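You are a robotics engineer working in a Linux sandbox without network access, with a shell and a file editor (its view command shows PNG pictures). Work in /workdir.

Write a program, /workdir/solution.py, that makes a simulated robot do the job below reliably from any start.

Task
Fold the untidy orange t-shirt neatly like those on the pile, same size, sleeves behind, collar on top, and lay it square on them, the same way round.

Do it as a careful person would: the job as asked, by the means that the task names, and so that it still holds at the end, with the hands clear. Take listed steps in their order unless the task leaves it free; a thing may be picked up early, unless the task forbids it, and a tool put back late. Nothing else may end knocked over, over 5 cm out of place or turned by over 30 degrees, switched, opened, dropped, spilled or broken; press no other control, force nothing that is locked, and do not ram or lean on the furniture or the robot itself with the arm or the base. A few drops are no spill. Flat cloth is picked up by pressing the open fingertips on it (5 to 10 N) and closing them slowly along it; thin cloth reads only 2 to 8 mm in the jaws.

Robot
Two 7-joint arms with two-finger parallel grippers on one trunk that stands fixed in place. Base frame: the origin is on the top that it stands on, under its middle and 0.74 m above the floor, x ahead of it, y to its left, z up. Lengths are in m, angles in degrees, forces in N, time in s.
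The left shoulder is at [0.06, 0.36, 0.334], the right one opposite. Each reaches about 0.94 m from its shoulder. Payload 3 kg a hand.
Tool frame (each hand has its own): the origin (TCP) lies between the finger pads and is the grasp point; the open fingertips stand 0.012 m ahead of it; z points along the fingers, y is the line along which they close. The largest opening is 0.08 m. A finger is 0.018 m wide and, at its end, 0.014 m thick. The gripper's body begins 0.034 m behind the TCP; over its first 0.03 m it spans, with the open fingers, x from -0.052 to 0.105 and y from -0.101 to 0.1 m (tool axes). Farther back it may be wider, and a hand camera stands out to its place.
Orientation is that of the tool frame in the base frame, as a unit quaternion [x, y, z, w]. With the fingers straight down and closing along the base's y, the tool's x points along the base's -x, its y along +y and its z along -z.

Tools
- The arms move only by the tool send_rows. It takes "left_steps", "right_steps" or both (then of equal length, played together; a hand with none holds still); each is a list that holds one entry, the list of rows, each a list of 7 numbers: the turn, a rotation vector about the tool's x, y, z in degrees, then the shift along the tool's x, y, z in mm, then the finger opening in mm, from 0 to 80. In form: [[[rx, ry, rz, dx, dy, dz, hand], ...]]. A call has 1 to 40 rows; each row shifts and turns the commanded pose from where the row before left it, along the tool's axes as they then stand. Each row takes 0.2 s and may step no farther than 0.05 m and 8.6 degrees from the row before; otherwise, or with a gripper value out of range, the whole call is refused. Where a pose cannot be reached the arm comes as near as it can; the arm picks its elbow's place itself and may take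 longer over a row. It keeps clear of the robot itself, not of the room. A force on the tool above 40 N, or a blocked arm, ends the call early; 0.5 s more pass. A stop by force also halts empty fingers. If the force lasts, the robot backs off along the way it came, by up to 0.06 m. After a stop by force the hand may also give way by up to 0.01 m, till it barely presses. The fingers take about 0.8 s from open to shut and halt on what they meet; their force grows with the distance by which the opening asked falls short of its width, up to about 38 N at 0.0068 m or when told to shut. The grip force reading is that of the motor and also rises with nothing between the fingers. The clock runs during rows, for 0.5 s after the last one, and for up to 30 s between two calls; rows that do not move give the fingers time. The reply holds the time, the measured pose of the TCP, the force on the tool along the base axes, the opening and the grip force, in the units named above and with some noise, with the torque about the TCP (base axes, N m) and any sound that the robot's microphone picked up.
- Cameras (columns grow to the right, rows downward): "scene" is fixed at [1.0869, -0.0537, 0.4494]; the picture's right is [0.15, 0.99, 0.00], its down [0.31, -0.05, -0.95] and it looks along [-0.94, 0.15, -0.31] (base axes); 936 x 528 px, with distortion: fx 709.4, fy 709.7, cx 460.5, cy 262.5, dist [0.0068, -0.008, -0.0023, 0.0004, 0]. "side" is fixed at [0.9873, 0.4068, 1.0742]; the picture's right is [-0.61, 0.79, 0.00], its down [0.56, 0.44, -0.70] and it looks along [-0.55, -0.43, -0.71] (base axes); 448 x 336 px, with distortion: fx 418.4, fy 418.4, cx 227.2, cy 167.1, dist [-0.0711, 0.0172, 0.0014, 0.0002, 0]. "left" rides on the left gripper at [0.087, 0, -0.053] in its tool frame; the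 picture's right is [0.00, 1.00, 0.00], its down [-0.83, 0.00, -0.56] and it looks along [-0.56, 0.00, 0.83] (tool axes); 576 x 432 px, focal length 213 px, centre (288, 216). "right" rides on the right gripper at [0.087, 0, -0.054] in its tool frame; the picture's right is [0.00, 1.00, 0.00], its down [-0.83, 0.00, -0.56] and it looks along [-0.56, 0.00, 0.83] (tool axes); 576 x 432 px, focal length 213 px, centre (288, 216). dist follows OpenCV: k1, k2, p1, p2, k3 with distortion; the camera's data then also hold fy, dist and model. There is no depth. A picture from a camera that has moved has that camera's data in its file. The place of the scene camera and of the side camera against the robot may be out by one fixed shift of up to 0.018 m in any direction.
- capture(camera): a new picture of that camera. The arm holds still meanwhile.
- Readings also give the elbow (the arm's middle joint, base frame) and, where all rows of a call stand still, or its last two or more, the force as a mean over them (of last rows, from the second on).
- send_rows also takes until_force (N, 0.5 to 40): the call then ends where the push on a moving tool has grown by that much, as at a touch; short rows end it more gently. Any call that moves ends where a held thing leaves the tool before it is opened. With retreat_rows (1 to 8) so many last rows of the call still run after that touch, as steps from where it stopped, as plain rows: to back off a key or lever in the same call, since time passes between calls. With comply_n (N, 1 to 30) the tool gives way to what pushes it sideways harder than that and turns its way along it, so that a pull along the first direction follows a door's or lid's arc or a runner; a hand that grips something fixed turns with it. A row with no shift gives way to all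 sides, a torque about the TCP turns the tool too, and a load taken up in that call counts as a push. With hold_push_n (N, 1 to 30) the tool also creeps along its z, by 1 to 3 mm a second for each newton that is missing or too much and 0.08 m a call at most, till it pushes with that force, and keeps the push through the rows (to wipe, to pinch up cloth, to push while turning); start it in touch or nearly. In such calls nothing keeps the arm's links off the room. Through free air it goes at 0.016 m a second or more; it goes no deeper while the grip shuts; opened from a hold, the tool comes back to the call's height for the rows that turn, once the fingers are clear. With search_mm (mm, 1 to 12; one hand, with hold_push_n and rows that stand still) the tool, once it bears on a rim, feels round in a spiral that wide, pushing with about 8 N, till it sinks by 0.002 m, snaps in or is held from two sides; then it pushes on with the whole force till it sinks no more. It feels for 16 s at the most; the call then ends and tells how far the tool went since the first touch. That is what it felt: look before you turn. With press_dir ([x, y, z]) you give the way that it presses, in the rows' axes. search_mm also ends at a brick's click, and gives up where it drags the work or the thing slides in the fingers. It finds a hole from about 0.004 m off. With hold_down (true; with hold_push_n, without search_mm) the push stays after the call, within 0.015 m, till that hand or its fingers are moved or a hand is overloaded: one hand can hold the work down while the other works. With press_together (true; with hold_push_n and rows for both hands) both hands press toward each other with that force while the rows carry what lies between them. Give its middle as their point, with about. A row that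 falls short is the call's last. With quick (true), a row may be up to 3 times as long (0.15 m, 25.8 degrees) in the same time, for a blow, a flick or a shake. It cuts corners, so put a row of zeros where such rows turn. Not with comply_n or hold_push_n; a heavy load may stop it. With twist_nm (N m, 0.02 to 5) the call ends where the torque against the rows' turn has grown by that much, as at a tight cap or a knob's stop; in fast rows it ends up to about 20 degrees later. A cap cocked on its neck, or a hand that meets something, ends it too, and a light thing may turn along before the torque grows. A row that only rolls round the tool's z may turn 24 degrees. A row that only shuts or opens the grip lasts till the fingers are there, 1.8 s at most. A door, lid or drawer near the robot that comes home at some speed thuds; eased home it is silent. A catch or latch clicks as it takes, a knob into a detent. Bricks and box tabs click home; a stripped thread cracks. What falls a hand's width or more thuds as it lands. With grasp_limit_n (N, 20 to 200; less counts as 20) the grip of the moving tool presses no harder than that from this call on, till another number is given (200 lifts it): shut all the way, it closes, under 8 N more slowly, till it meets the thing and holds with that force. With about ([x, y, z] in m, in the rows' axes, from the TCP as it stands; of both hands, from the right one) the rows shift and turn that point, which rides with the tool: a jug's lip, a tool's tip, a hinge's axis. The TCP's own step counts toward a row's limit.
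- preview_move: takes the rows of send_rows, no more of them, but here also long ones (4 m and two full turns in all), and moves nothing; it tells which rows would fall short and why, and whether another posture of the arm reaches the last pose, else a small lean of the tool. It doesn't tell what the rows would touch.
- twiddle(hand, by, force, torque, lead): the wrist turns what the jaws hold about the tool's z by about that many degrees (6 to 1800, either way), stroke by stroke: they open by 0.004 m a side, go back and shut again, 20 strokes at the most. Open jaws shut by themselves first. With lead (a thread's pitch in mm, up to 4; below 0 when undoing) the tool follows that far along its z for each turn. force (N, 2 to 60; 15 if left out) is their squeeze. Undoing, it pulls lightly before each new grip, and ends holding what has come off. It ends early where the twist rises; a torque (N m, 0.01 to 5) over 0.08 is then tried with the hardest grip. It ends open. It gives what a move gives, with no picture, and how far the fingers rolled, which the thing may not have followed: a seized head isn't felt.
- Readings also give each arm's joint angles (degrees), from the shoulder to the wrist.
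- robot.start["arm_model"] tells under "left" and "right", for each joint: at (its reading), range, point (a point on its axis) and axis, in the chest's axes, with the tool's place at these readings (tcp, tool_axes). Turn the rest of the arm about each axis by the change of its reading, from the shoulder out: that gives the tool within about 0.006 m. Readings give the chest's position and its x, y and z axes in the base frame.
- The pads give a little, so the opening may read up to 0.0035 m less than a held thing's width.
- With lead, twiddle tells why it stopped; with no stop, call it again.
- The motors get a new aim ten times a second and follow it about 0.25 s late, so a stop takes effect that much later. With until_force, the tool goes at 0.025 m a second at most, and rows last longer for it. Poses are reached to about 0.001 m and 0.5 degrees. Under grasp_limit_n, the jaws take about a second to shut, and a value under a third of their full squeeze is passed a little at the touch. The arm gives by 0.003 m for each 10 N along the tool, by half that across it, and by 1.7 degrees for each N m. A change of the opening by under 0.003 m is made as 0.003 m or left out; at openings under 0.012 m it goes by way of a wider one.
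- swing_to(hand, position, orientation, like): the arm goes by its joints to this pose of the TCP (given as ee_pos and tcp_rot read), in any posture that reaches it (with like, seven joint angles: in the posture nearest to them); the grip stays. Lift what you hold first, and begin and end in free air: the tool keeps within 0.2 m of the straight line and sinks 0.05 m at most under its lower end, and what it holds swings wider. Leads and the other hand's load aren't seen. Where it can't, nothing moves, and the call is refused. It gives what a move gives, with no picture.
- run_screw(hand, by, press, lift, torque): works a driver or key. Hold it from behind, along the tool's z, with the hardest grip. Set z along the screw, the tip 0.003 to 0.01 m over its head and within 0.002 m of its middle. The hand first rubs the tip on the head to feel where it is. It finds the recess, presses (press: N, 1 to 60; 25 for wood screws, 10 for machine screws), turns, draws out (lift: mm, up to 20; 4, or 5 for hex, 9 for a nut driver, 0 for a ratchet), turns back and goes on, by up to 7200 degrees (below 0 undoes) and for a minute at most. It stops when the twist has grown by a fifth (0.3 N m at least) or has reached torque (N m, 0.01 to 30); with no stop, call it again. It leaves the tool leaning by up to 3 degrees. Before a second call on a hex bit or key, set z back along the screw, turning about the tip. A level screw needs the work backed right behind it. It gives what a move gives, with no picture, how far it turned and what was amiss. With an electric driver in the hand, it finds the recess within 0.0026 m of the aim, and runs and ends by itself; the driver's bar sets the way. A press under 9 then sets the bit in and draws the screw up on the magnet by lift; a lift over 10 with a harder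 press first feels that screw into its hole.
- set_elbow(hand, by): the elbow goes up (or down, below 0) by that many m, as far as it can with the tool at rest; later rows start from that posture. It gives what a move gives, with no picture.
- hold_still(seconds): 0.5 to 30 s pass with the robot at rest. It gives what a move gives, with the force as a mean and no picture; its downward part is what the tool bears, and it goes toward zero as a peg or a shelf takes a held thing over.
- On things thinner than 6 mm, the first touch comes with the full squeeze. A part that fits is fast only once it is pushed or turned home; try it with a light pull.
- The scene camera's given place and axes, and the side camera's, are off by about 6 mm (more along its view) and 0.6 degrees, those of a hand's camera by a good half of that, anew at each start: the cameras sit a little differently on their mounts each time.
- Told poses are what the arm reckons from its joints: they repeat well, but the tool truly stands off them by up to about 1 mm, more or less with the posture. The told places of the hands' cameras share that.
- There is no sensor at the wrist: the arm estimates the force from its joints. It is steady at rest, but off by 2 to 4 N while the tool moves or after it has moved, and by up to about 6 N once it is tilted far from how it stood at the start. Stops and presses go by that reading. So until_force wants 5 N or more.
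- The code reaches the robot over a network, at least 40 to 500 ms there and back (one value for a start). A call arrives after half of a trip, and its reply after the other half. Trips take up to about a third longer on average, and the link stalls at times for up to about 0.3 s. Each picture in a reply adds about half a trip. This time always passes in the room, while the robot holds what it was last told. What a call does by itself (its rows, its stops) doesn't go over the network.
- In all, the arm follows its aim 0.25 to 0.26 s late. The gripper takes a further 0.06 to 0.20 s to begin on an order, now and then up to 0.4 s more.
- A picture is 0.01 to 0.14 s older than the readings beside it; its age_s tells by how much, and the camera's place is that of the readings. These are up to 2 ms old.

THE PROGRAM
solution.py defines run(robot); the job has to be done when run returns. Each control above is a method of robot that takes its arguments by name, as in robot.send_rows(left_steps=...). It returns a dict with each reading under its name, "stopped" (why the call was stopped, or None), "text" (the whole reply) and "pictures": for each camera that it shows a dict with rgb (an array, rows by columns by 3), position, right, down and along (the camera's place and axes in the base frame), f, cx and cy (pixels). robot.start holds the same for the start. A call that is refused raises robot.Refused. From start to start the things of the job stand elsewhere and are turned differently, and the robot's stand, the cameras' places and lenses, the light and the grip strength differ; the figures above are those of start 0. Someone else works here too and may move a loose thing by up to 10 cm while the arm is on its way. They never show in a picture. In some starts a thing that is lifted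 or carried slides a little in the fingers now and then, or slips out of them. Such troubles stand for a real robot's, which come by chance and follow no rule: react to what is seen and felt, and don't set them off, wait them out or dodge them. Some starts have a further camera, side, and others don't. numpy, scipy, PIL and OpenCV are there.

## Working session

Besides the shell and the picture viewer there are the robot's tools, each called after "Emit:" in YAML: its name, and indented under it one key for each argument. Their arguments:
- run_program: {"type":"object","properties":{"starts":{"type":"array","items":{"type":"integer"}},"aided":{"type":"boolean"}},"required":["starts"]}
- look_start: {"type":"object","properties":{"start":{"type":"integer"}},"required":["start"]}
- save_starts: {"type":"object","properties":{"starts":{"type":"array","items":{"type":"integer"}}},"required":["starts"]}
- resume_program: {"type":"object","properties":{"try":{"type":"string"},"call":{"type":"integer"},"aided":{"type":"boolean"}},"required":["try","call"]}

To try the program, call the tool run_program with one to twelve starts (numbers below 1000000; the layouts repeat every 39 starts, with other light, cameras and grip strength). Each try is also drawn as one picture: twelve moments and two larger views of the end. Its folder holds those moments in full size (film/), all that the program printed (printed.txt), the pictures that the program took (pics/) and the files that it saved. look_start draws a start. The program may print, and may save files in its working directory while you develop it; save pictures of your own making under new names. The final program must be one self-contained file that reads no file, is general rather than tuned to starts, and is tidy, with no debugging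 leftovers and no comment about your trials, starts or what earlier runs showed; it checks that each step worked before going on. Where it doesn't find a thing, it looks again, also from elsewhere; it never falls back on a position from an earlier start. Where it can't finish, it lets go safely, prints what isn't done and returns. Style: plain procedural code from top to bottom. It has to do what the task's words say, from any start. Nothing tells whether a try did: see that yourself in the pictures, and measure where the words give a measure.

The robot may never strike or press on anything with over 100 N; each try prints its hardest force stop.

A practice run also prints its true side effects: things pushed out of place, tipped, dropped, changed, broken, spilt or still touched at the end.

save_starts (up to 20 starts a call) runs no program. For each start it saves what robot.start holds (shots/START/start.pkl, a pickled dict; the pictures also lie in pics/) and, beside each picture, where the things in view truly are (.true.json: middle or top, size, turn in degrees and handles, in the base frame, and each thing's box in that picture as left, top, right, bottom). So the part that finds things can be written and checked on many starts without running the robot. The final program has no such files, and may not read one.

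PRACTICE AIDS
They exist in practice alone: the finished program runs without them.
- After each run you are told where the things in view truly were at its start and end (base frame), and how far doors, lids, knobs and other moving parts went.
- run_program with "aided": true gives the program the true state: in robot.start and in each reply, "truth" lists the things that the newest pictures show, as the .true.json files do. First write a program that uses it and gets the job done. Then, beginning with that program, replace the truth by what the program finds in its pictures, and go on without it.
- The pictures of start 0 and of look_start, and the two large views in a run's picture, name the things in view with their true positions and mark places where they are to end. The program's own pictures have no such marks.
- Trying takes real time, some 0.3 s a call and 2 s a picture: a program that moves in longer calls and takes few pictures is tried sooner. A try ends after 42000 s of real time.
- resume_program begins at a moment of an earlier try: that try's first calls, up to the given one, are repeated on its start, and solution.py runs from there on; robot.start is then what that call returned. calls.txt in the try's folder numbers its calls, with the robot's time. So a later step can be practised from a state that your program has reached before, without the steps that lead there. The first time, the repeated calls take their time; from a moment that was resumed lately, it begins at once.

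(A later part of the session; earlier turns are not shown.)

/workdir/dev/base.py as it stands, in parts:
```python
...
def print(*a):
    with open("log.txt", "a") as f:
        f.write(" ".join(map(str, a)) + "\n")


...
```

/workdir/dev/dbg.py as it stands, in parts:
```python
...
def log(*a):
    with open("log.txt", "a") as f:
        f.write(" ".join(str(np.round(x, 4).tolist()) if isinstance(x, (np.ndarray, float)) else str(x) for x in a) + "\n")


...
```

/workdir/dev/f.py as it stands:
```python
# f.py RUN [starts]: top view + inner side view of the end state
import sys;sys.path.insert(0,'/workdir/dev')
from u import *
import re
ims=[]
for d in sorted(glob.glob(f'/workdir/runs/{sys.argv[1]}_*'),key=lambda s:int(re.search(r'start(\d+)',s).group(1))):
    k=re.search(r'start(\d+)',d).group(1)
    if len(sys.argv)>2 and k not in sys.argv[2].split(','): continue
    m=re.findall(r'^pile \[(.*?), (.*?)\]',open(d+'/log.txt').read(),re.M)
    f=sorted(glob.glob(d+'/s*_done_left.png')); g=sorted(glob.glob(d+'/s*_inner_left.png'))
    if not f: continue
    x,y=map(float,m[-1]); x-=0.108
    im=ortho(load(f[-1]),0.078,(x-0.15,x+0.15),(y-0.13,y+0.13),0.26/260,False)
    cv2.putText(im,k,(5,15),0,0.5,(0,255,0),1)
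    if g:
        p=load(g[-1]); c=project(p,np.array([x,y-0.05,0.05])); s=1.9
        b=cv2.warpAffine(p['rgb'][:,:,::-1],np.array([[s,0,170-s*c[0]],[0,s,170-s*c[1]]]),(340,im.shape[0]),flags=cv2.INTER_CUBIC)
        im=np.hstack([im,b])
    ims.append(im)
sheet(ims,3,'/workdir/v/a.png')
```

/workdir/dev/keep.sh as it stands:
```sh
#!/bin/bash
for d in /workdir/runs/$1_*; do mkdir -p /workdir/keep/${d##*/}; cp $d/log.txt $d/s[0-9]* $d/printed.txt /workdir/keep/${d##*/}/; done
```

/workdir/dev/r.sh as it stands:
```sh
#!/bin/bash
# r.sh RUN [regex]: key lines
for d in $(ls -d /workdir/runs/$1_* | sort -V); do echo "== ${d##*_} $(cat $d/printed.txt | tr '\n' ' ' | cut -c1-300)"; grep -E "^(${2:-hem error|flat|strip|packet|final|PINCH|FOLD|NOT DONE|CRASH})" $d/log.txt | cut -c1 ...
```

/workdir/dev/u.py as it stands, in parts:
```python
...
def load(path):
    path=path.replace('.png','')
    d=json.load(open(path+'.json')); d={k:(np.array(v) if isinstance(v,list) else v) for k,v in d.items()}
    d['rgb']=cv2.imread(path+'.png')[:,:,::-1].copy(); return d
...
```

```bash
cd /workdir; dev/keep.sh 030 >/dev/null 2>&1; python3 dev/f.py 030; dev/r.sh 030 'strip|packet|final|PINCH|FOLD|PAT|preview' 190; for d in $(ls -d runs/030_* | sort -V); do echo -n "${d##*_} "; grep -o "'top_z': [0-9.]*" $d/log.txt | cut -d' ' -f2 | tr '\n' ' '; echo; done; python3 dev/a1.py 030
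```

```text
== start0 The shirt lies folded on the pile. 
strip [0.1188, -0.0027] -1.0 w 0.1785 l 0.4354 out 0.0016 [[-90, 89], [-89, 89], [-90, 88], [-90, 89], [-90, 90], [-87, 89], [-86, 89], [-84, 89], [-80, 88]]
packet [0.335, -0.0106] 1.25 w 0.1793 l 0.2167 out 0.0036 [[-89, 93], [-90, 89], [-90, 90], [-87, 87]]
final 0.0753 s -0.0031 0.008 t -0.0064 0.0103 mark [0.0746, -0.0069]
final 0.0753 s -0.0051 0.007 t -0.0075 0.0103 mark [0.0714, -0.0066]
== start1 The shirt lies folded on the pile. 
strip [0.113, -0.0178] 2.5 w 0.1818 l 0.4422 out 0.0019 [[-85, 91], [-90, 89], [-92, 91], [-91, 92], [-91, 92], [-90, 90], [-91, 91], [-89, 90], [-84, 88]]
packet [0.3284, -0.0092] 2.5 w 0.1812 l 0.2176 out 0.0052 [[-95, 93], [-91, 91], [-89, 89], [-86, 88]]
final 0.0761 s 0.0023 0.0118 t -0.0119 0.008 mark [0.0809, 0.0008]
== start2 The shirt lies folded on the pile. 
strip [0.1133, -0.0055] 0.5 w 0.1791 l 0.4372 out 0.0024 [[-88, 85], [-89, 86], [-91, 90], [-91, 90], [-91, 89], [-89, 90], [-88, 89], [-86, 88], [-82, 86]]
packet [0.3218, -0.0071] 2.5 w 0.1827 l 0.2238 out 0.0024 [[-92, 93], [-91, 92], [-91, 89], [-89, 86]]
final 0.0764 s -0.0021 0.0099 t -0.006 0.0012 mark [0.0871, -0.007]
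== start4 The shirt lies folded on the pile. 
strip [0.119, -0.0095] 0.0 w 0.179 l 0.434 out 0.001 [[-89, 89], [-88, 89], [-90, 89], [-90, 89], [-89, 89], [-88, 88], [-88, 88], [-89, 87], [-82, 85]]
packet [0.339, -0.013] 0.0 w 0.182 l 0.211 out 0.002 [[-92, 92], [-91, 91], [-90, 92], [-87, 91]]
final 0.0752 s 0.0009 0.0135 t -0.0183 0.0032 mark [0.0783, -0.0105]
final 0.0752 s -0.0051 0.0115 t -0.0193 0.0042 mark [0.0745, -0.0109]
== start5 The shirt lies folded on the pile. 
strip [0.1225, 0.0029] -3.0 w 0.1793 l 0.4319 out 0.0031 [[-87, 92], [-90, 91], [-91, 89], [-91, 90], [-89, 89], [-88, 90], [-86, 90], [-84, 89], [-82, 85]]
packet [0.3345, -0.011] -1.25 w 0.1789 l 0.2157 out 0.0038 [[-88, 92], [-89, 89], [-89, 89], [-93, 89]]
final 0.075 s -0.001 0.01 t -0.0108 0.0107 mark [0.0857, 0.0027]
== start6 The shirt lies folded on the pile. 
strip [0.112, -0.006] 0.0 w 0.178 l 0.434 out 0.002 [[-90, 91], [-89, 89], [-90, 89], [-89, 89], [-87, 88], [-85, 89], [-83, 88], [-81, 88], [-73, 87]]
packet [0.323, -0.0065] 0.0 w 0.179 l 0.217 out 0.002 [[-91, 90], [-90, 90], [-88, 88], [-88, 87]]
final 0.0761 s -0.0056 0.008 t -0.0044 0.0068 mark [0.084, -0.0066]
== start7 The shirt lies folded on the pile. 
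strip [0.1192, -0.0062] 0.75 w 0.1778 l 0.4365 out 0.0025 [[-89, 88], [-88, 89], [-88, 88], [-91, 90], [-90, 89], [-88, 87], [-87, 87], [-84, 87], [-80, 86]]
packet [0.341, -0.003] 0.0 w 0.178 l 0.209 out 0.004 [[-93, 90], [-89, 89], [-89, 89], [-86, 89]]
final 0.0758 s -0.0025 0.006 t -0.0094 0.0066 mark [0.0731, -0.0037]
final 0.0758 s -0.0065 0.006 t -0.0104 0.0066 mark [0.0702, -0.0034]
== start8 The shirt lies folded on the pile. 
strip [0.1152, -0.0128] 1.25 w 0.1807 l 0.44 out 0.002 [[-85, 89], [-88, 90], [-92, 91], [-91, 91], [-91, 91], [-90, 90], [-89, 89], [-87, 88], [-84, 87]]
packet [0.329, -0.0064] -0.75 w 0.1851 l 0.2173 out 0.0029 [[-95, 92], [-92, 93], [-90, 92], [-81, 91]]
final 0.0773 s -0.0009 0.008 t -0.0134 0.0026 mark [0.0841, -0.0042]
== start11 The shirt lies folded on the pile. 
strip [0.1129, -0.0105] 3.75 w 0.1781 l 0.4357 out 0.0016 [[-88, 89], [-89, 89], [-90, 90], [-90, 89], [-89, 89], [-89, 89], [-88, 88], [-87, 86], [-83, 83]]
packet [0.3219, 0.0046] 3.0 w 0.1806 l 0.2187 out 0.0013 [[-91, 91], [-91, 91], [-89, 89], [-88, 90]]
final 0.077 s -0.0 0.012 t -0.0136 0.0114 mark [0.0834, 0.0033]
== start12 The shirt lies folded on the pile. 
strip [0.115, -0.0145] 2.25 w 0.1749 l 0.4393 out 0.0026 [[-80, 82], [-85, 86], [-87, 87], [-88, 88], [-89, 88], [-88, 88], [-87, 87], [-86, 85], [-83, 84]]
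packet [0.3292, -0.0049] 3.0 w 0.1753 l 0.2195 out 0.0057 [[-93, 91], [-88, 88], [-87, 84], [-88, 82]]
final 0.076 s -0.0004 0.0084 t -0.0031 0.0024 mark [0.0859, -0.0013]
final 0.076 s -0.0041 0.0074 t -0.0041 0.0033 mark [0.0814, -0.0021]
== start13 The shirt lies folded on the pile. 
strip [0.114, -0.0093] 3.5 w 0.1788 l 0.4393 out 0.0028 [[-87, 85], [-90, 90], [-91, 90], [-92, 90], [-89, 89], [-88, 89], [-89, 89], [-89, 88], [-87, 87]]
packet [0.317, 0.0068] 0.0 w 0.1785 l 0.226 out 0.004 [[-92, 90], [-89, 89], [-85, 89], [-80, 92]]
PINCH FAILED
packet [0.3189, 0.0013] 5.0 w 0.1791 l 0.2273 out 0.003 [[-86, 91], [-90, 88], [-90, 90], [-88, 91]]
final 0.0759 s -0.0019 0.015 t -0.006 0.0108 mark [0.0912, 0.0042]
== start16 Pinching again: stopped in row 1 (left hand): the arm was blocked (arm near the robot's body); the commanded pose is now the measured one The shirt lies folded on the pile. 
strip [0.0989, -0.0176] 3.5 w 0.1822 l 0.4138 out 0.0033 [[-90, 92], [-90, 89], [-91, 90], [-92, 91], [-93, 92], [-91, 91], [-91, 91], [-94, 92]]
preview left hand would fall short: row 6 (row 6: the arm would meet the robot's body; short by 0.012 m and 0.0 degrees; no clear posture reaches the last pose from here; it does with the to
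PINCH FAILED
strip [0.0989, -0.0181] 3.5 w 0.1823 l 0.4139 out 0.0031 [[-90, 92], [-91, 89], [-91, 90], [-92, 91], [-93, 92], [-91, 91], [-91, 92], [-93, 92]]
preview left hand would fall short: row 6 (row 6: the arm would meet the robot's body; short by 0.014 m and 0.0 degrees; no clear posture reaches the last pose from here; it does with the to
packet [0.3037, -0.0076] 4.0 w 0.1835 l 0.2075 out 0.0029 [[-94, 92], [-92, 92], [-90, 91], [-92, 93]]
final 0.0745 s -0.0108 0.0106 t -0.017 0.0096 mark [0.0866, -0.0128]
start0 0.021 0.019 0.013 0.031 0.035 0.049 0.322 0.322 0.322 0.101 0.095 
start1 0.021 0.019 0.015 0.027 0.028 0.039 0.318 0.318 0.318 0.095 
start2 0.021 0.018 0.015 0.024 0.03 0.042 0.321 0.321 0.321 0.096 
start4 0.021 0.021 0.016 0.028 0.039 0.037 0.317 0.317 0.317 0.099 0.09 
start5 0.021 0.019 0.016 0.025 0.03 0.042 0.319 0.319 0.319 0.101 
start6 0.021 0.02 0.016 0.025 0.029 0.037 0.323 0.323 0.323 0.096 
start7 0.021 0.02 0.015 0.026 0.03 0.037 0.32 0.32 0.32 0.097 0.089 
start8 0.021 0.019 0.016 0.028 0.027 0.033 0.32 0.32 0.32 0.095 
start11 0.021 0.019 0.016 0.026 0.027 0.034 0.321 0.321 0.321 0.098 
start12 0.021 0.019 0.016 0.02 0.04 0.037 0.319 0.318 0.318 0.097 0.093 
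start13 0.021 0.019 0.019 0.024 0.031 0.037 0.038 0.324 0.324 0.324 0.098 
start16 0.021 0.021 0.02 0.025 0.032 0.037 0.315 0.315 0.315 0.102 
 /030_start0 flat [-161, -162] [155, 164] ax 0.6 | shift -7 -6 R [-89, -91, -92, -89, -86] seam [155, 163] | w [179, 179, 181, 176, 172] hem off 4.0 neck 3 corn -29 20 tips [316, -42] [336, 23]
 /030_start1 flat [-162, -162] [154, 165] ax 0.6 | shift -4 -6 R [-100, -100, -92, -87, -80] seam [154, 164] | w [177, 185, 184, 182, 177] hem off 10.5 neck -11 corn -29 13 tips [339, -40] [322, 47]
 /030_start2 flat [-163, -166] [155, 161] ax -0.3 | shift -6 -5 R [-92, -96, -96, -96, -96] seam [154, 161] | w [174, 182, 181, 179, 174] hem off 0.5 neck 9 corn -25 20 tips [316, -46] [333, 42]
 /030_start4 flat [-161, -162] [154, 163] ax 0.3 | shift -6 -8 R [-91, -92, -91, -89, -88] seam [153, 163] | w [180, 181, 180, 178, 175] hem off 5.0 neck 1 corn -34 24 tips [318, -40] [321, 40]
 /030_start5 flat [-159, -163] [157, 164] ax 1.3 | shift -6 -8 R [-85, -87, -83, -80, -77] seam [157, 164] | w [181, 182, 180, 178, 173] hem off -0.5 neck -9 corn -26 30 tips [321, -30] [314, 58]
 /030_start6 flat [-160, -164] [157, 161] ax -0.5 | shift -8 -8 R [-87, -92, -92, -94, -92] seam [157, 162] | w [181, 179, 175, 173, 166] hem off 3.5 neck 14 corn -29 23 tips [323, -46] [328, 33]
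 /030_start7 flat [-160, -163] [156, 163] ax 1.5 | shift -6 -7 R [-92, -91, -93, -89, -84] seam [156, 162] | w [178, 178, 180, 175, 171] hem off 5.5 neck 1 corn -32 21 tips [323, -45] [319, 46]
 /030_start8 flat [-163, -163] [152, 164] ax 0.6 | shift -2 -7 R [-102, -103, -97, -93, -86] seam [152, 162] | w [176, 183, 182, 179, 176] hem off 7.5 neck -2 corn -29 16 tips [336, -45] [321, 44]
 030_start11 flat [-163, -164] [156, 163] ax 0.9 | shift -9 -12 R [-87, -87, -83, -80, -76] seam [156, 163] | w [177, 180, 178, 178, 173] hem off 8.5 neck -12 corn -39 23 tips [324, -36] [317, 53]
 030_start12 flat [-163, -167] [156, 161] ax 0.4 | shift -6 -6 R [-92, -94, -94, -89, -87] seam [156, 162] | w [164, 176, 179, 176, 171] hem off -19.0 neck -1 corn -20 60 tips [333, -39] [328, 46]
 030_start13 flat [-160, -164] [155, 163] ax 0.9 | shift -3 -10 R [-92, -92, -86, -83, -80] seam [157, 162] | w [175, 182, 179, 179, 176] hem off -6.5 neck -11 corn -29 39 tips [327, -41] [323, 49]
 030_start16 flat [-160, -166] [151, 157] ax -0.0 | shift -2 -11 R [-105, -105, -105, -101, -102] seam [153, 159] | w [182, 181, 185, 184, 186] hem off 7.5 neck 9 corn -31 18 tips [326, -35] [344, 34]
```

View /workdir/v/a.png

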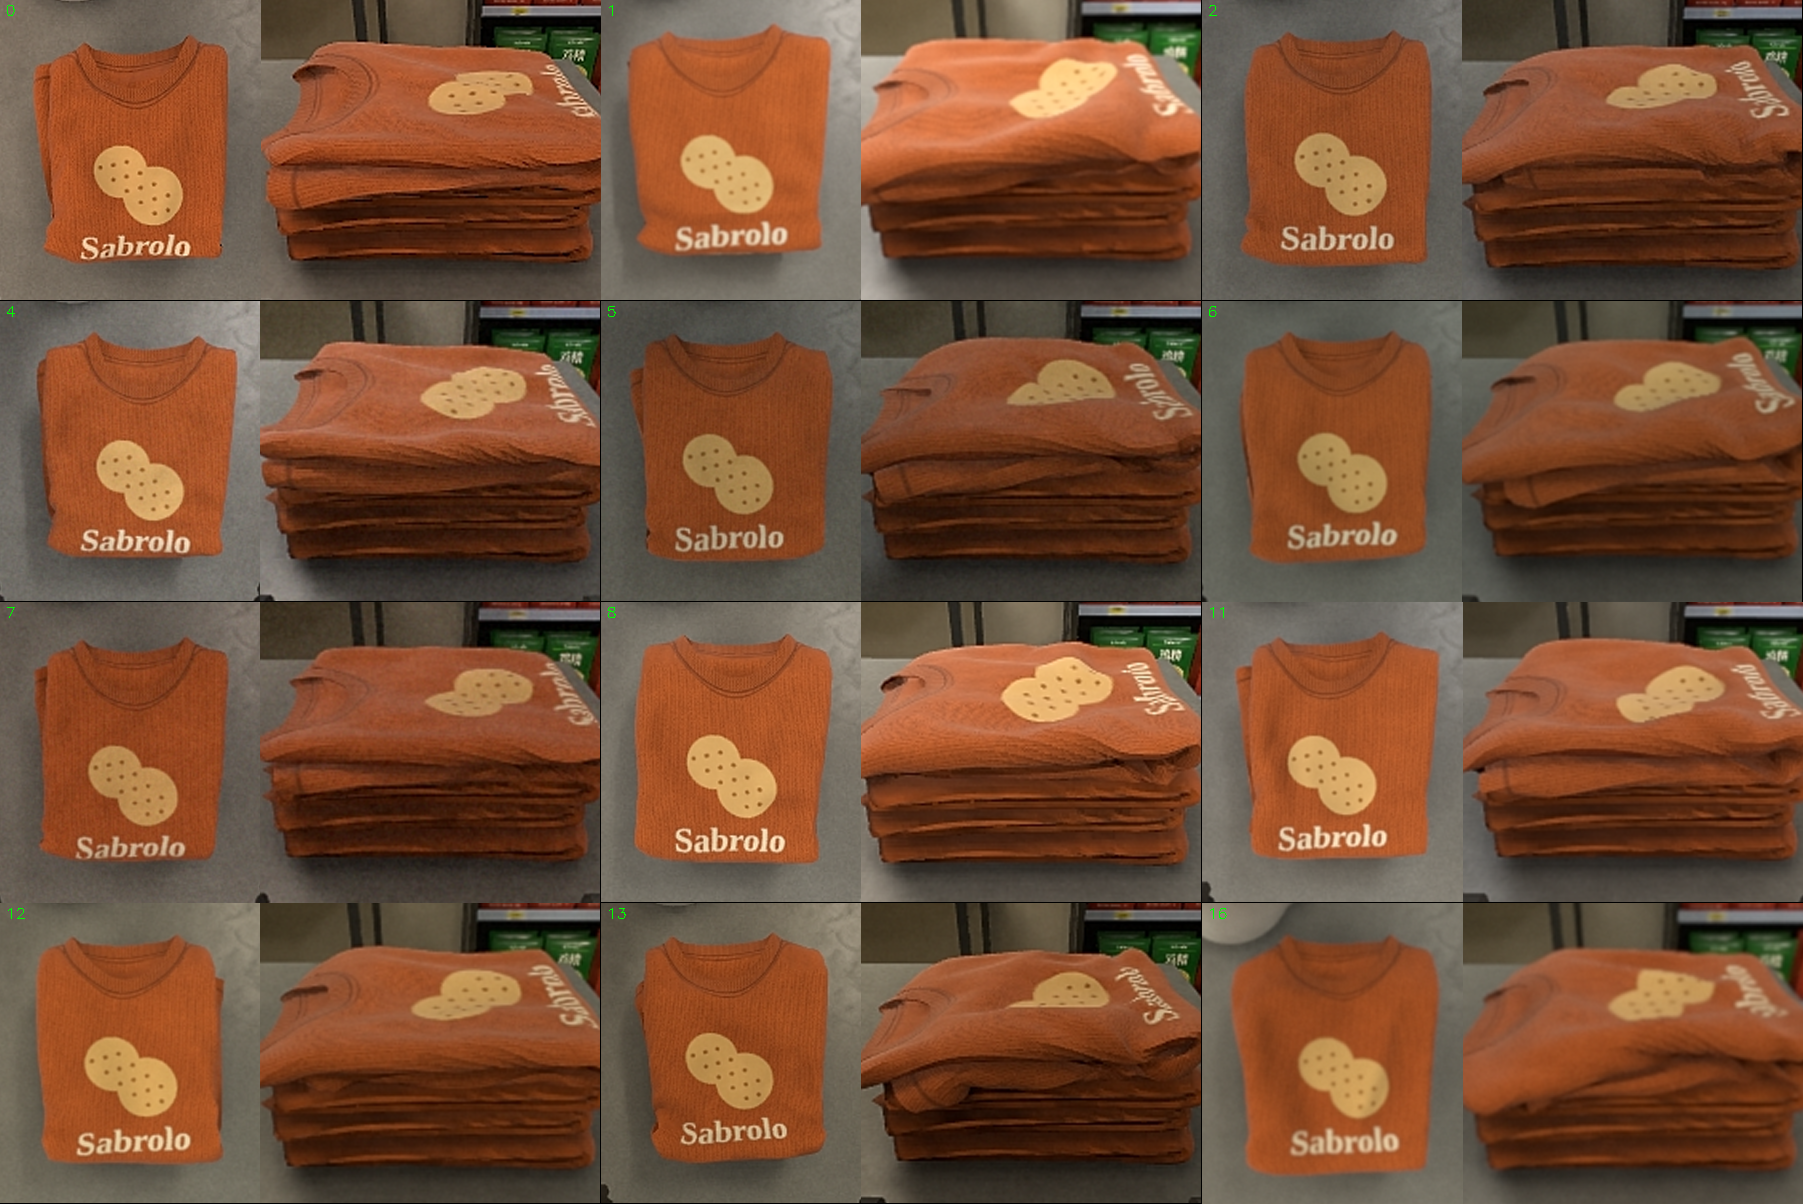

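```bash
cd /workdir; python3 dev/s.py 030 - 'foldedright|foldedleft|packet' 9 200 0.08 0.58 -0.12 0.12 0.008; cp v/a.png v/b.png; python3 dev/s.py 030 - 'above_scene' 4 450 0.22 0.43 0.18 0.2; grep -B8 -A12 "# STOP" runs/030_start16/log.txt | cut -c1-260; grep -B8 "PINCH FAILED" runs/030_start13/log.txt | cut -c1-200
```

```text
37
12
    truth {'centre': [0.328, -0.003, 0.006], 'top_z': 0.032, 'own_corners': [[0.11, -0.048, 0.014], [0.108, 0.001, 0.022], [0.426, -0.033, 0.022], [0.44, 0.037, 0.012]], 'lies_open': 0.5, 'neck': [0.504, 0.016, -0.035]}
strip [0.0989, -0.0176] 3.5 w 0.1822 l 0.4138 out 0.0033 [[-90, 92], [-90, 89], [-91, 90], [-92, 91], [-93, 92], [-91, 91], [-91, 91], [-94, 92]]
# ready t=105.4 real=1882 
    l [0.2898, 0.134, 0.1802] e [0.0, 0.0, 0.0] F [1.6, 0.6, 0.4] w 0.0798 0.1 [44, -24, 1, 169, 1, 34, -42]
# ready t=107.5 real=1888 
    r [0.3067, -0.1455, 0.18] e [0.0, 0.0, 0.0] F [0.4, -1.6, 0.0] w 0.08 0.0 [42, -23, -1, 168, -1, 34, -52]
preview left hand would fall short: row 6 (row 6: the arm would meet the robot's body; short by 0.012 m and 0.0 degrees; no clear posture reaches the last pose from here; it does with the tool turned by [-1.0, 15.0, 0.0] degrees about the base axes)
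overlap 0.8952
# STOP t=111.6 real=1902 stopped in row 1 (left hand): the arm was blocked (arm near the robot's body); the commanded pose is now the measured one
    l [0.0974, 0.0547, 0.0381] e [-0.1, 1.1, 21.8] F [2.4, 1.1, -0.1] w 0.028 0.0 [52, 17, 41, 167, 54, -10, -50]
    r [0.1062, -0.0871, 0.0391] e [-0.0, 1.3, 22.8] F [-0.1, -0.8, -0.6] w 0.0284 0.1 [72, 8, 13, 171, 28, 7, -36]
    text: ["stopped in row 1 (left hand): the arm was blocked (arm near the robot's body); the commanded pose is now the measured one"]
PINCH FAILED
strip [0.0989, -0.0181] 3.5 w 0.1823 l 0.4139 out 0.0031 [[-90, 92], [-91, 89], [-91, 90], [-92, 91], [-93, 92], [-91, 91], [-91, 92], [-93, 92]]
# ready t=120.1 real=1928 
    l [0.2899, 0.1341, 0.1798] e [0.0, 0.0, 0.0] F [0.6, 1.6, -0.7] w 0.0799 0.1 [44, -24, 0, 169, 0, 35, -42]
# ready t=122.1 real=1934 
    r [0.3066, -0.1452, 0.1801] e [0.0, 0.0, 0.0] F [-0.6, -0.7, 0.9] w 0.08 0.1 [43, -23, -2, 168, -2, 34, -52]
preview left hand would fall short: row 6 (row 6: the arm would meet the robot's body; short by 0.014 m and 0.0 degrees; no clear posture reaches the last pose from here; it does with the tool turned by [-1.0, 15.0, 0.0] degrees about the base axes)
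overlap 0.9125
# down t=127.0 real=1968 
    r [0.329, -0.0613, 0.0782] e [0.0, 0.0, 0.0] F [1.2, -1.6, 0.2] w 0.0799 0.1 [28, 10, 15, 160, -20, 2, -28]
overlap 0.9354
# down t=152.3 real=2722 
    l [0.3292, 0.0743, 0.0194] e [0.2, -0.5, 1.7] F [-0.5, 0.9, 4.7] w 0.0399 0.1 [49, 22, -9, 156, -33, -7, -16]
    r [0.3291, -0.0616, 0.0191] e [0.1, -0.4, 1.2] F [0.5, -0.6, 4.1] w 0.0399 0.1 [47, 23, -5, 156, -25, -8, -23]
# shut t=153.6 real=2787 
    l [0.3293, 0.0745, 0.0208] e [0.3, -0.3, 3.1] F [1.4, 0.9, 7.7] w 0.0063 30.1 [47, 22, -8, 156, -33, -6, -16]
    r [0.3297, -0.0616, 0.02] e [0.7, -0.4, 2.1] F [1.3, -0.3, 5.4] w 0.0036 30.0 [45, 23, -4, 156, -25, -8, -23]
PINCH FAILED
```

View /workdir/v/b.png

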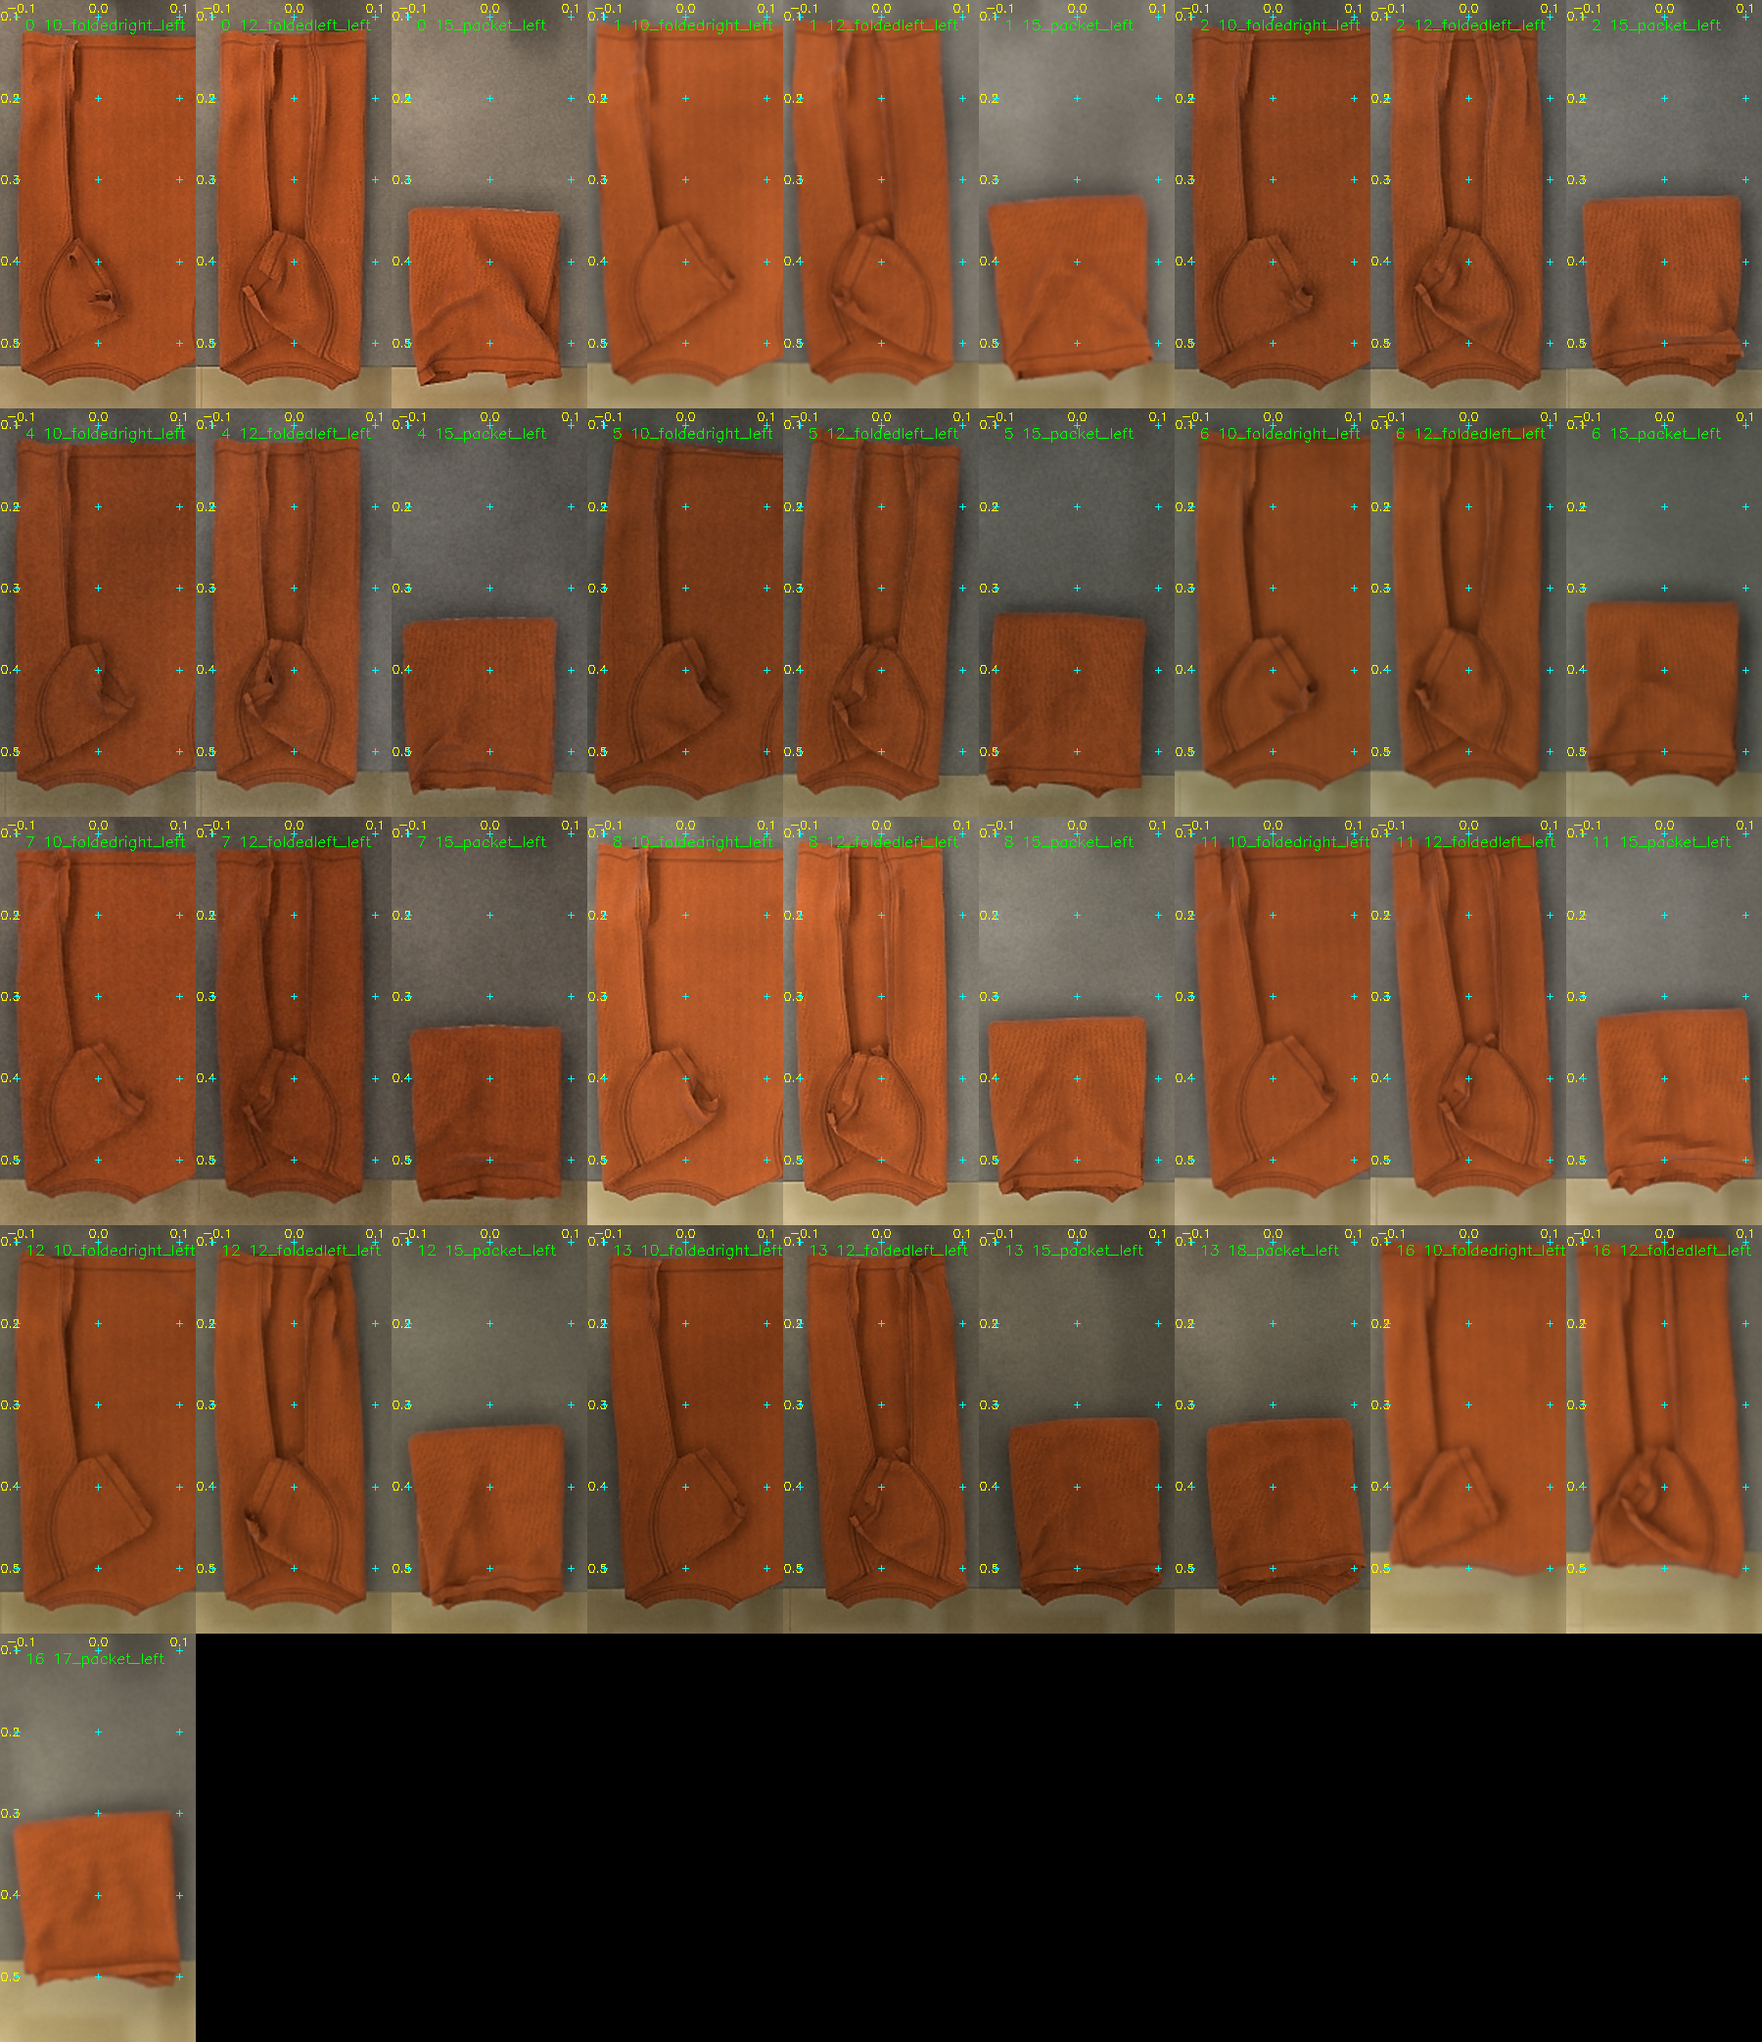

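View /workdir/v/a.png

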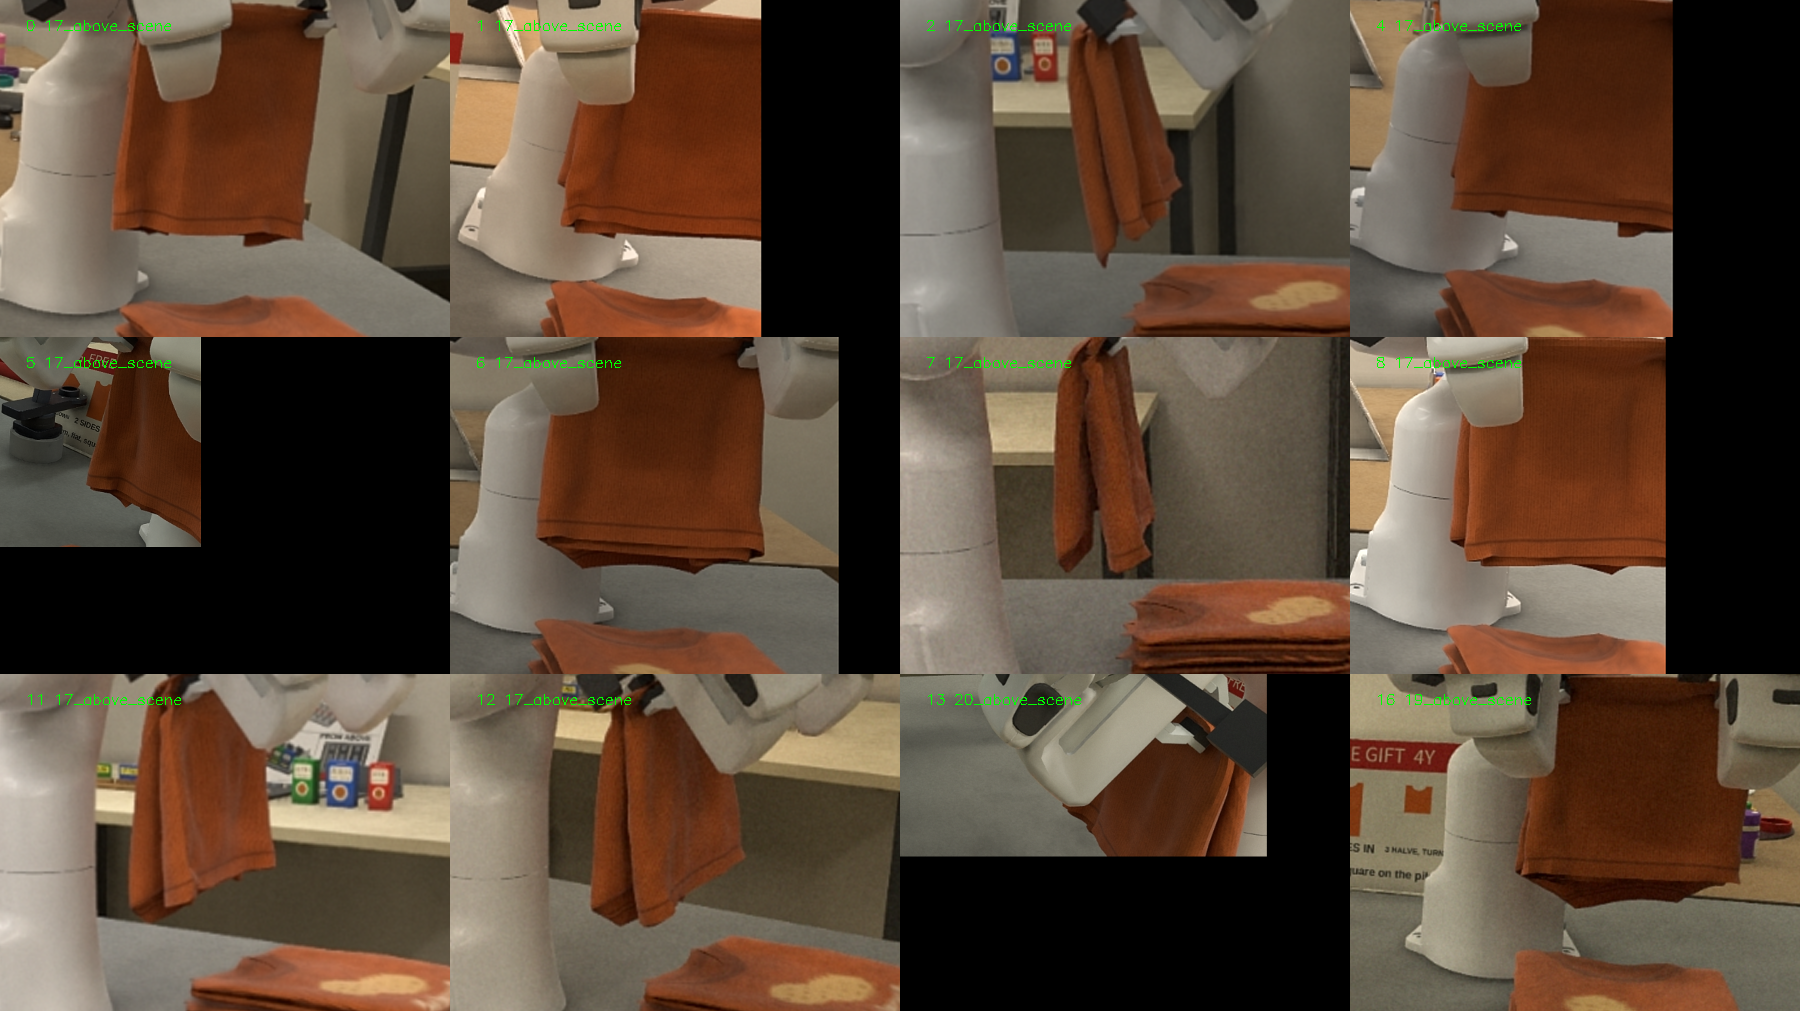

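```bash
cd /workdir; cat > dev/a2.py <<'EOF'
# hem corners / neck through the last stages
import sys,re,glob,json,numpy as np
def tr(f):
    p=json.load(open(f)); return max((t for t in p['truth'] if t['name']=='orange t-shirt'),key=lambda t:t['centre'][2])
for run in sys.argv[1:]:
  for d in sorted(glob.glob(f'/workdir/runs/{run}_*') or glob.glob(f'/workdir/keep/{run}_*'),key=lambda s:int(re.search(r'start(\d+)',s).group(1))):
    L=open(d+'/log.txt').read()
    if '\nfinal' not in L: continue
    g=lambda k:[float(x) for x in re.findall(r'^'+k+r' \[(.*?), (.*?)\] (\S+) w (\S+)',L,re.M)[-1]]
    out=[]
    for tag,k in (('foldedleft_left','strip'),('packet_left','packet'),('above_scene','pile'),('done_left','pile')):
        fs=sorted(glob.glob(d+f'/s*_{tag}.json'))
        if not fs: out.append('-'); continue
        t=tr(fs[-1]); x,y,a,w=g(k)
        if k=='pile': a+=180
        n=np.array([-np.sin(np.radians(a)),np.cos(np.radians(a))])
        T=lambda p:int(round(1000*(np.array(p[:2])-[x,y])@n))
        out.append('%4d %3d n%3d'%(T(t['own_corners'][0]),T(t['own_corners'][1]),T(t['neck'])))
    c=t['own_corners']
    w=re.findall(r'# shut.*\n.*? w (\S+) .*\n.*? w (\S+)',L)[-1]
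    fin=[round(1000*float(v)) for v in re.findall(r'^final \S+ s (\S+) (\S+) t (\S+) (\S+) mark \[(.*?), (.*?)\]',L,re.M)[-1]]
    print(d.split('/')[-1].ljust(12),' | '.join(out),'| hem-neck x',round(1000*(c[0][0]-t['neck'][0])),round(1000*(c[1][0]-t['neck'][0])),'w',w,'fin',fin,t['top_z'])
EOF
python3 dev/a2.py 028 030
```

```text
028_start3    -24  21 n -6 |  -27  28 n -5 |  -42  41 n  3 |  -54  41 n -3 | hem-neck x 11 15 w ('0.007', '0.0066') fin [6, 16, -6, 1, 92, 0] 0.096
028_start9    -25  32 n -3 |  -34  24 n -1 |  -52  37 n  4 |  -58  32 n  6 | hem-neck x 19 13 w ('0.0086', '0.0067') fin [4, 13, -3, 6, 87, -1] 0.099
028_start10   -26  22 n 15 |  -26  37 n 16 |  -37  46 n 21 |  -46  48 n 11 | hem-neck x 18 -3 w ('0.0071', '0.0082') fin [2, 14, -8, 5, 80, -12] 0.103
028_start16   -27  22 n -3 |  -30  18 n -2 |  -46  45 n  0 |  -48  51 n -2 | hem-neck x 24 12 w ('0.0062', '0.0056') fin [5, 18, -6, 4, 101, -5] 0.099
028_start18   -19  14 n  2 |  -32  44 n  0 |  -42  41 n  9 |  -51  28 n  3 | hem-neck x 24 15 w ('0.0083', '0.0079') fin [0, 10, 2, 10, 84, -6] 0.101
028_start21   -30  27 n-10 |  -33  52 n -1 |  -48  49 n  1 |  -51  49 n  3 | hem-neck x 6 13 w ('0.0077', '0.0074') fin [5, 22, -12, -2, 108, -2] 0.1
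028_start22   -19  23 n -5 |  -44  34 n -8 |  -35  34 n  2 |  -43  25 n -7 | hem-neck x 18 10 w ('0.0074', '0.007') fin [5, 34, -2, -1, 103, -4] 0.098
028_start23   -18  21 n  1 |  -26  22 n  0 |  -32  53 n  5 |  -31  53 n -2 | hem-neck x 8 3 w ('0.0074', '0.0068') fin [5, 12, -9, 0, 78, -2] 0.095
028_start28   -13  22 n-14 |  -11  26 n-12 |  -41  36 n-10 |  -42  40 n -6 | hem-neck x 8 17 w ('0.0083', '0.0079') fin [5, 28, -9, 1, 113, 6] 0.096
028_start30   -18  20 n -7 |  -24  26 n -9 |  -43  46 n -8 |  -48  47 n-16 | hem-neck x 8 -2 w ('0.0083', '0.0087') fin [4, 27, 0, 5, 101, 4] 0.102
028_start33   -20  27 n  5 |  -20  30 n  6 |  -34  34 n 12 |  -40  32 n 13 | hem-neck x 18 11 w ('0.0069', '0.0059') fin [5, 14, -8, 2, 86, -8] 0.1
028_start37   -18  47 n  2 |  -27  45 n -1 |  -42  38 n  1 |  -41  37 n -1 | hem-neck x 7 5 w ('0.0068', '0.0042') fin [4, 25, -4, -2, 111, -3] 0.103
030_start0    -29  20 n  3 |  -33  32 n  1 |  -48  41 n  7 |  -54  43 n  5 | hem-neck x 9 8 w ('0.0067', '0.0064') fin [-5, 7, -8, 10, 71, -7] 0.101
030_start1    -29  13 n-11 |  -30  49 n-12 |  -58  37 n -6 |  -60  38 n -6 | hem-neck x 12 14 w ('0.0073', '0.0073') fin [2, 12, -12, 8, 81, 1] 0.095
030_start2    -25  20 n  9 |  -27  35 n  4 |  -27  43 n 14 |  -29  35 n  9 | hem-neck x 40 26 w ('0.0083', '0.0075') fin [-2, 10, -6, 1, 87, -7] 0.096
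030_start4    -33  24 n  1 |  -33  31 n  6 |  -51  55 n 11 |  -55  58 n 16 | hem-neck x 10 6 w ('0.0078', '0.007') fin [-5, 12, -19, 4, 74, -11] 0.099
030_start5    -26  30 n -9 |  -34  44 n-11 |  -59  67 n -7 |  -62  76 n -7 | hem-neck x 18 29 w ('0.0065', '0.0062') fin [-1, 10, -11, 11, 86, 3] 0.101
030_start6    -29  23 n 14 |  -32  32 n 14 |  -48  51 n  9 |  -51  42 n  5 | hem-neck x 31 28 w ('0.006', '0.0069') fin [-6, 8, -4, 7, 84, -7] 0.096
030_start7    -32  21 n  1 |  -28  30 n  4 |  -49  44 n  2 |  -53  44 n  4 | hem-neck x 12 10 w ('0.0076', '0.0074') fin [-6, 6, -10, 7, 70, -3] 0.097
030_start8    -29  16 n -2 |  -27  20 n  4 |  -30  44 n  9 |  -32  39 n  7 | hem-neck x 23 21 w ('0.0077', '0.0065') fin [-1, 8, -13, 3, 84, -4] 0.095
030_start11   -39  23 n-12 |  -34  30 n -8 |  -60  58 n -3 |  -64  63 n -6 | hem-neck x 20 24 w ('0.0073', '0.0064') fin [0, 12, -14, 11, 83, 3] 0.098
030_start12   -20  60 n -1 |  -21  59 n -4 |  -46  59 n  4 |  -50  43 n -3 | hem-neck x 18 39 w ('0.0078', '0.0065') fin [-4, 7, -4, 3, 81, -2] 0.097
030_start13   -29  39 n-11 |  -37  38 n-13 |  -68  50 n -2 |  -81  48 n-11 | hem-neck x 34 32 w ('0.0073', '0.0079') fin [-2, 15, -6, 11, 91, 4] 0.098
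030_start16   -31  19 n  9 |  -35  25 n 10 |  -54  48 n 12 |  -58  49 n 11 | hem-neck x 50 42 w ('0.0063', '0.006') fin [-11, 11, -17, 10, 87, -13] 0.102
```

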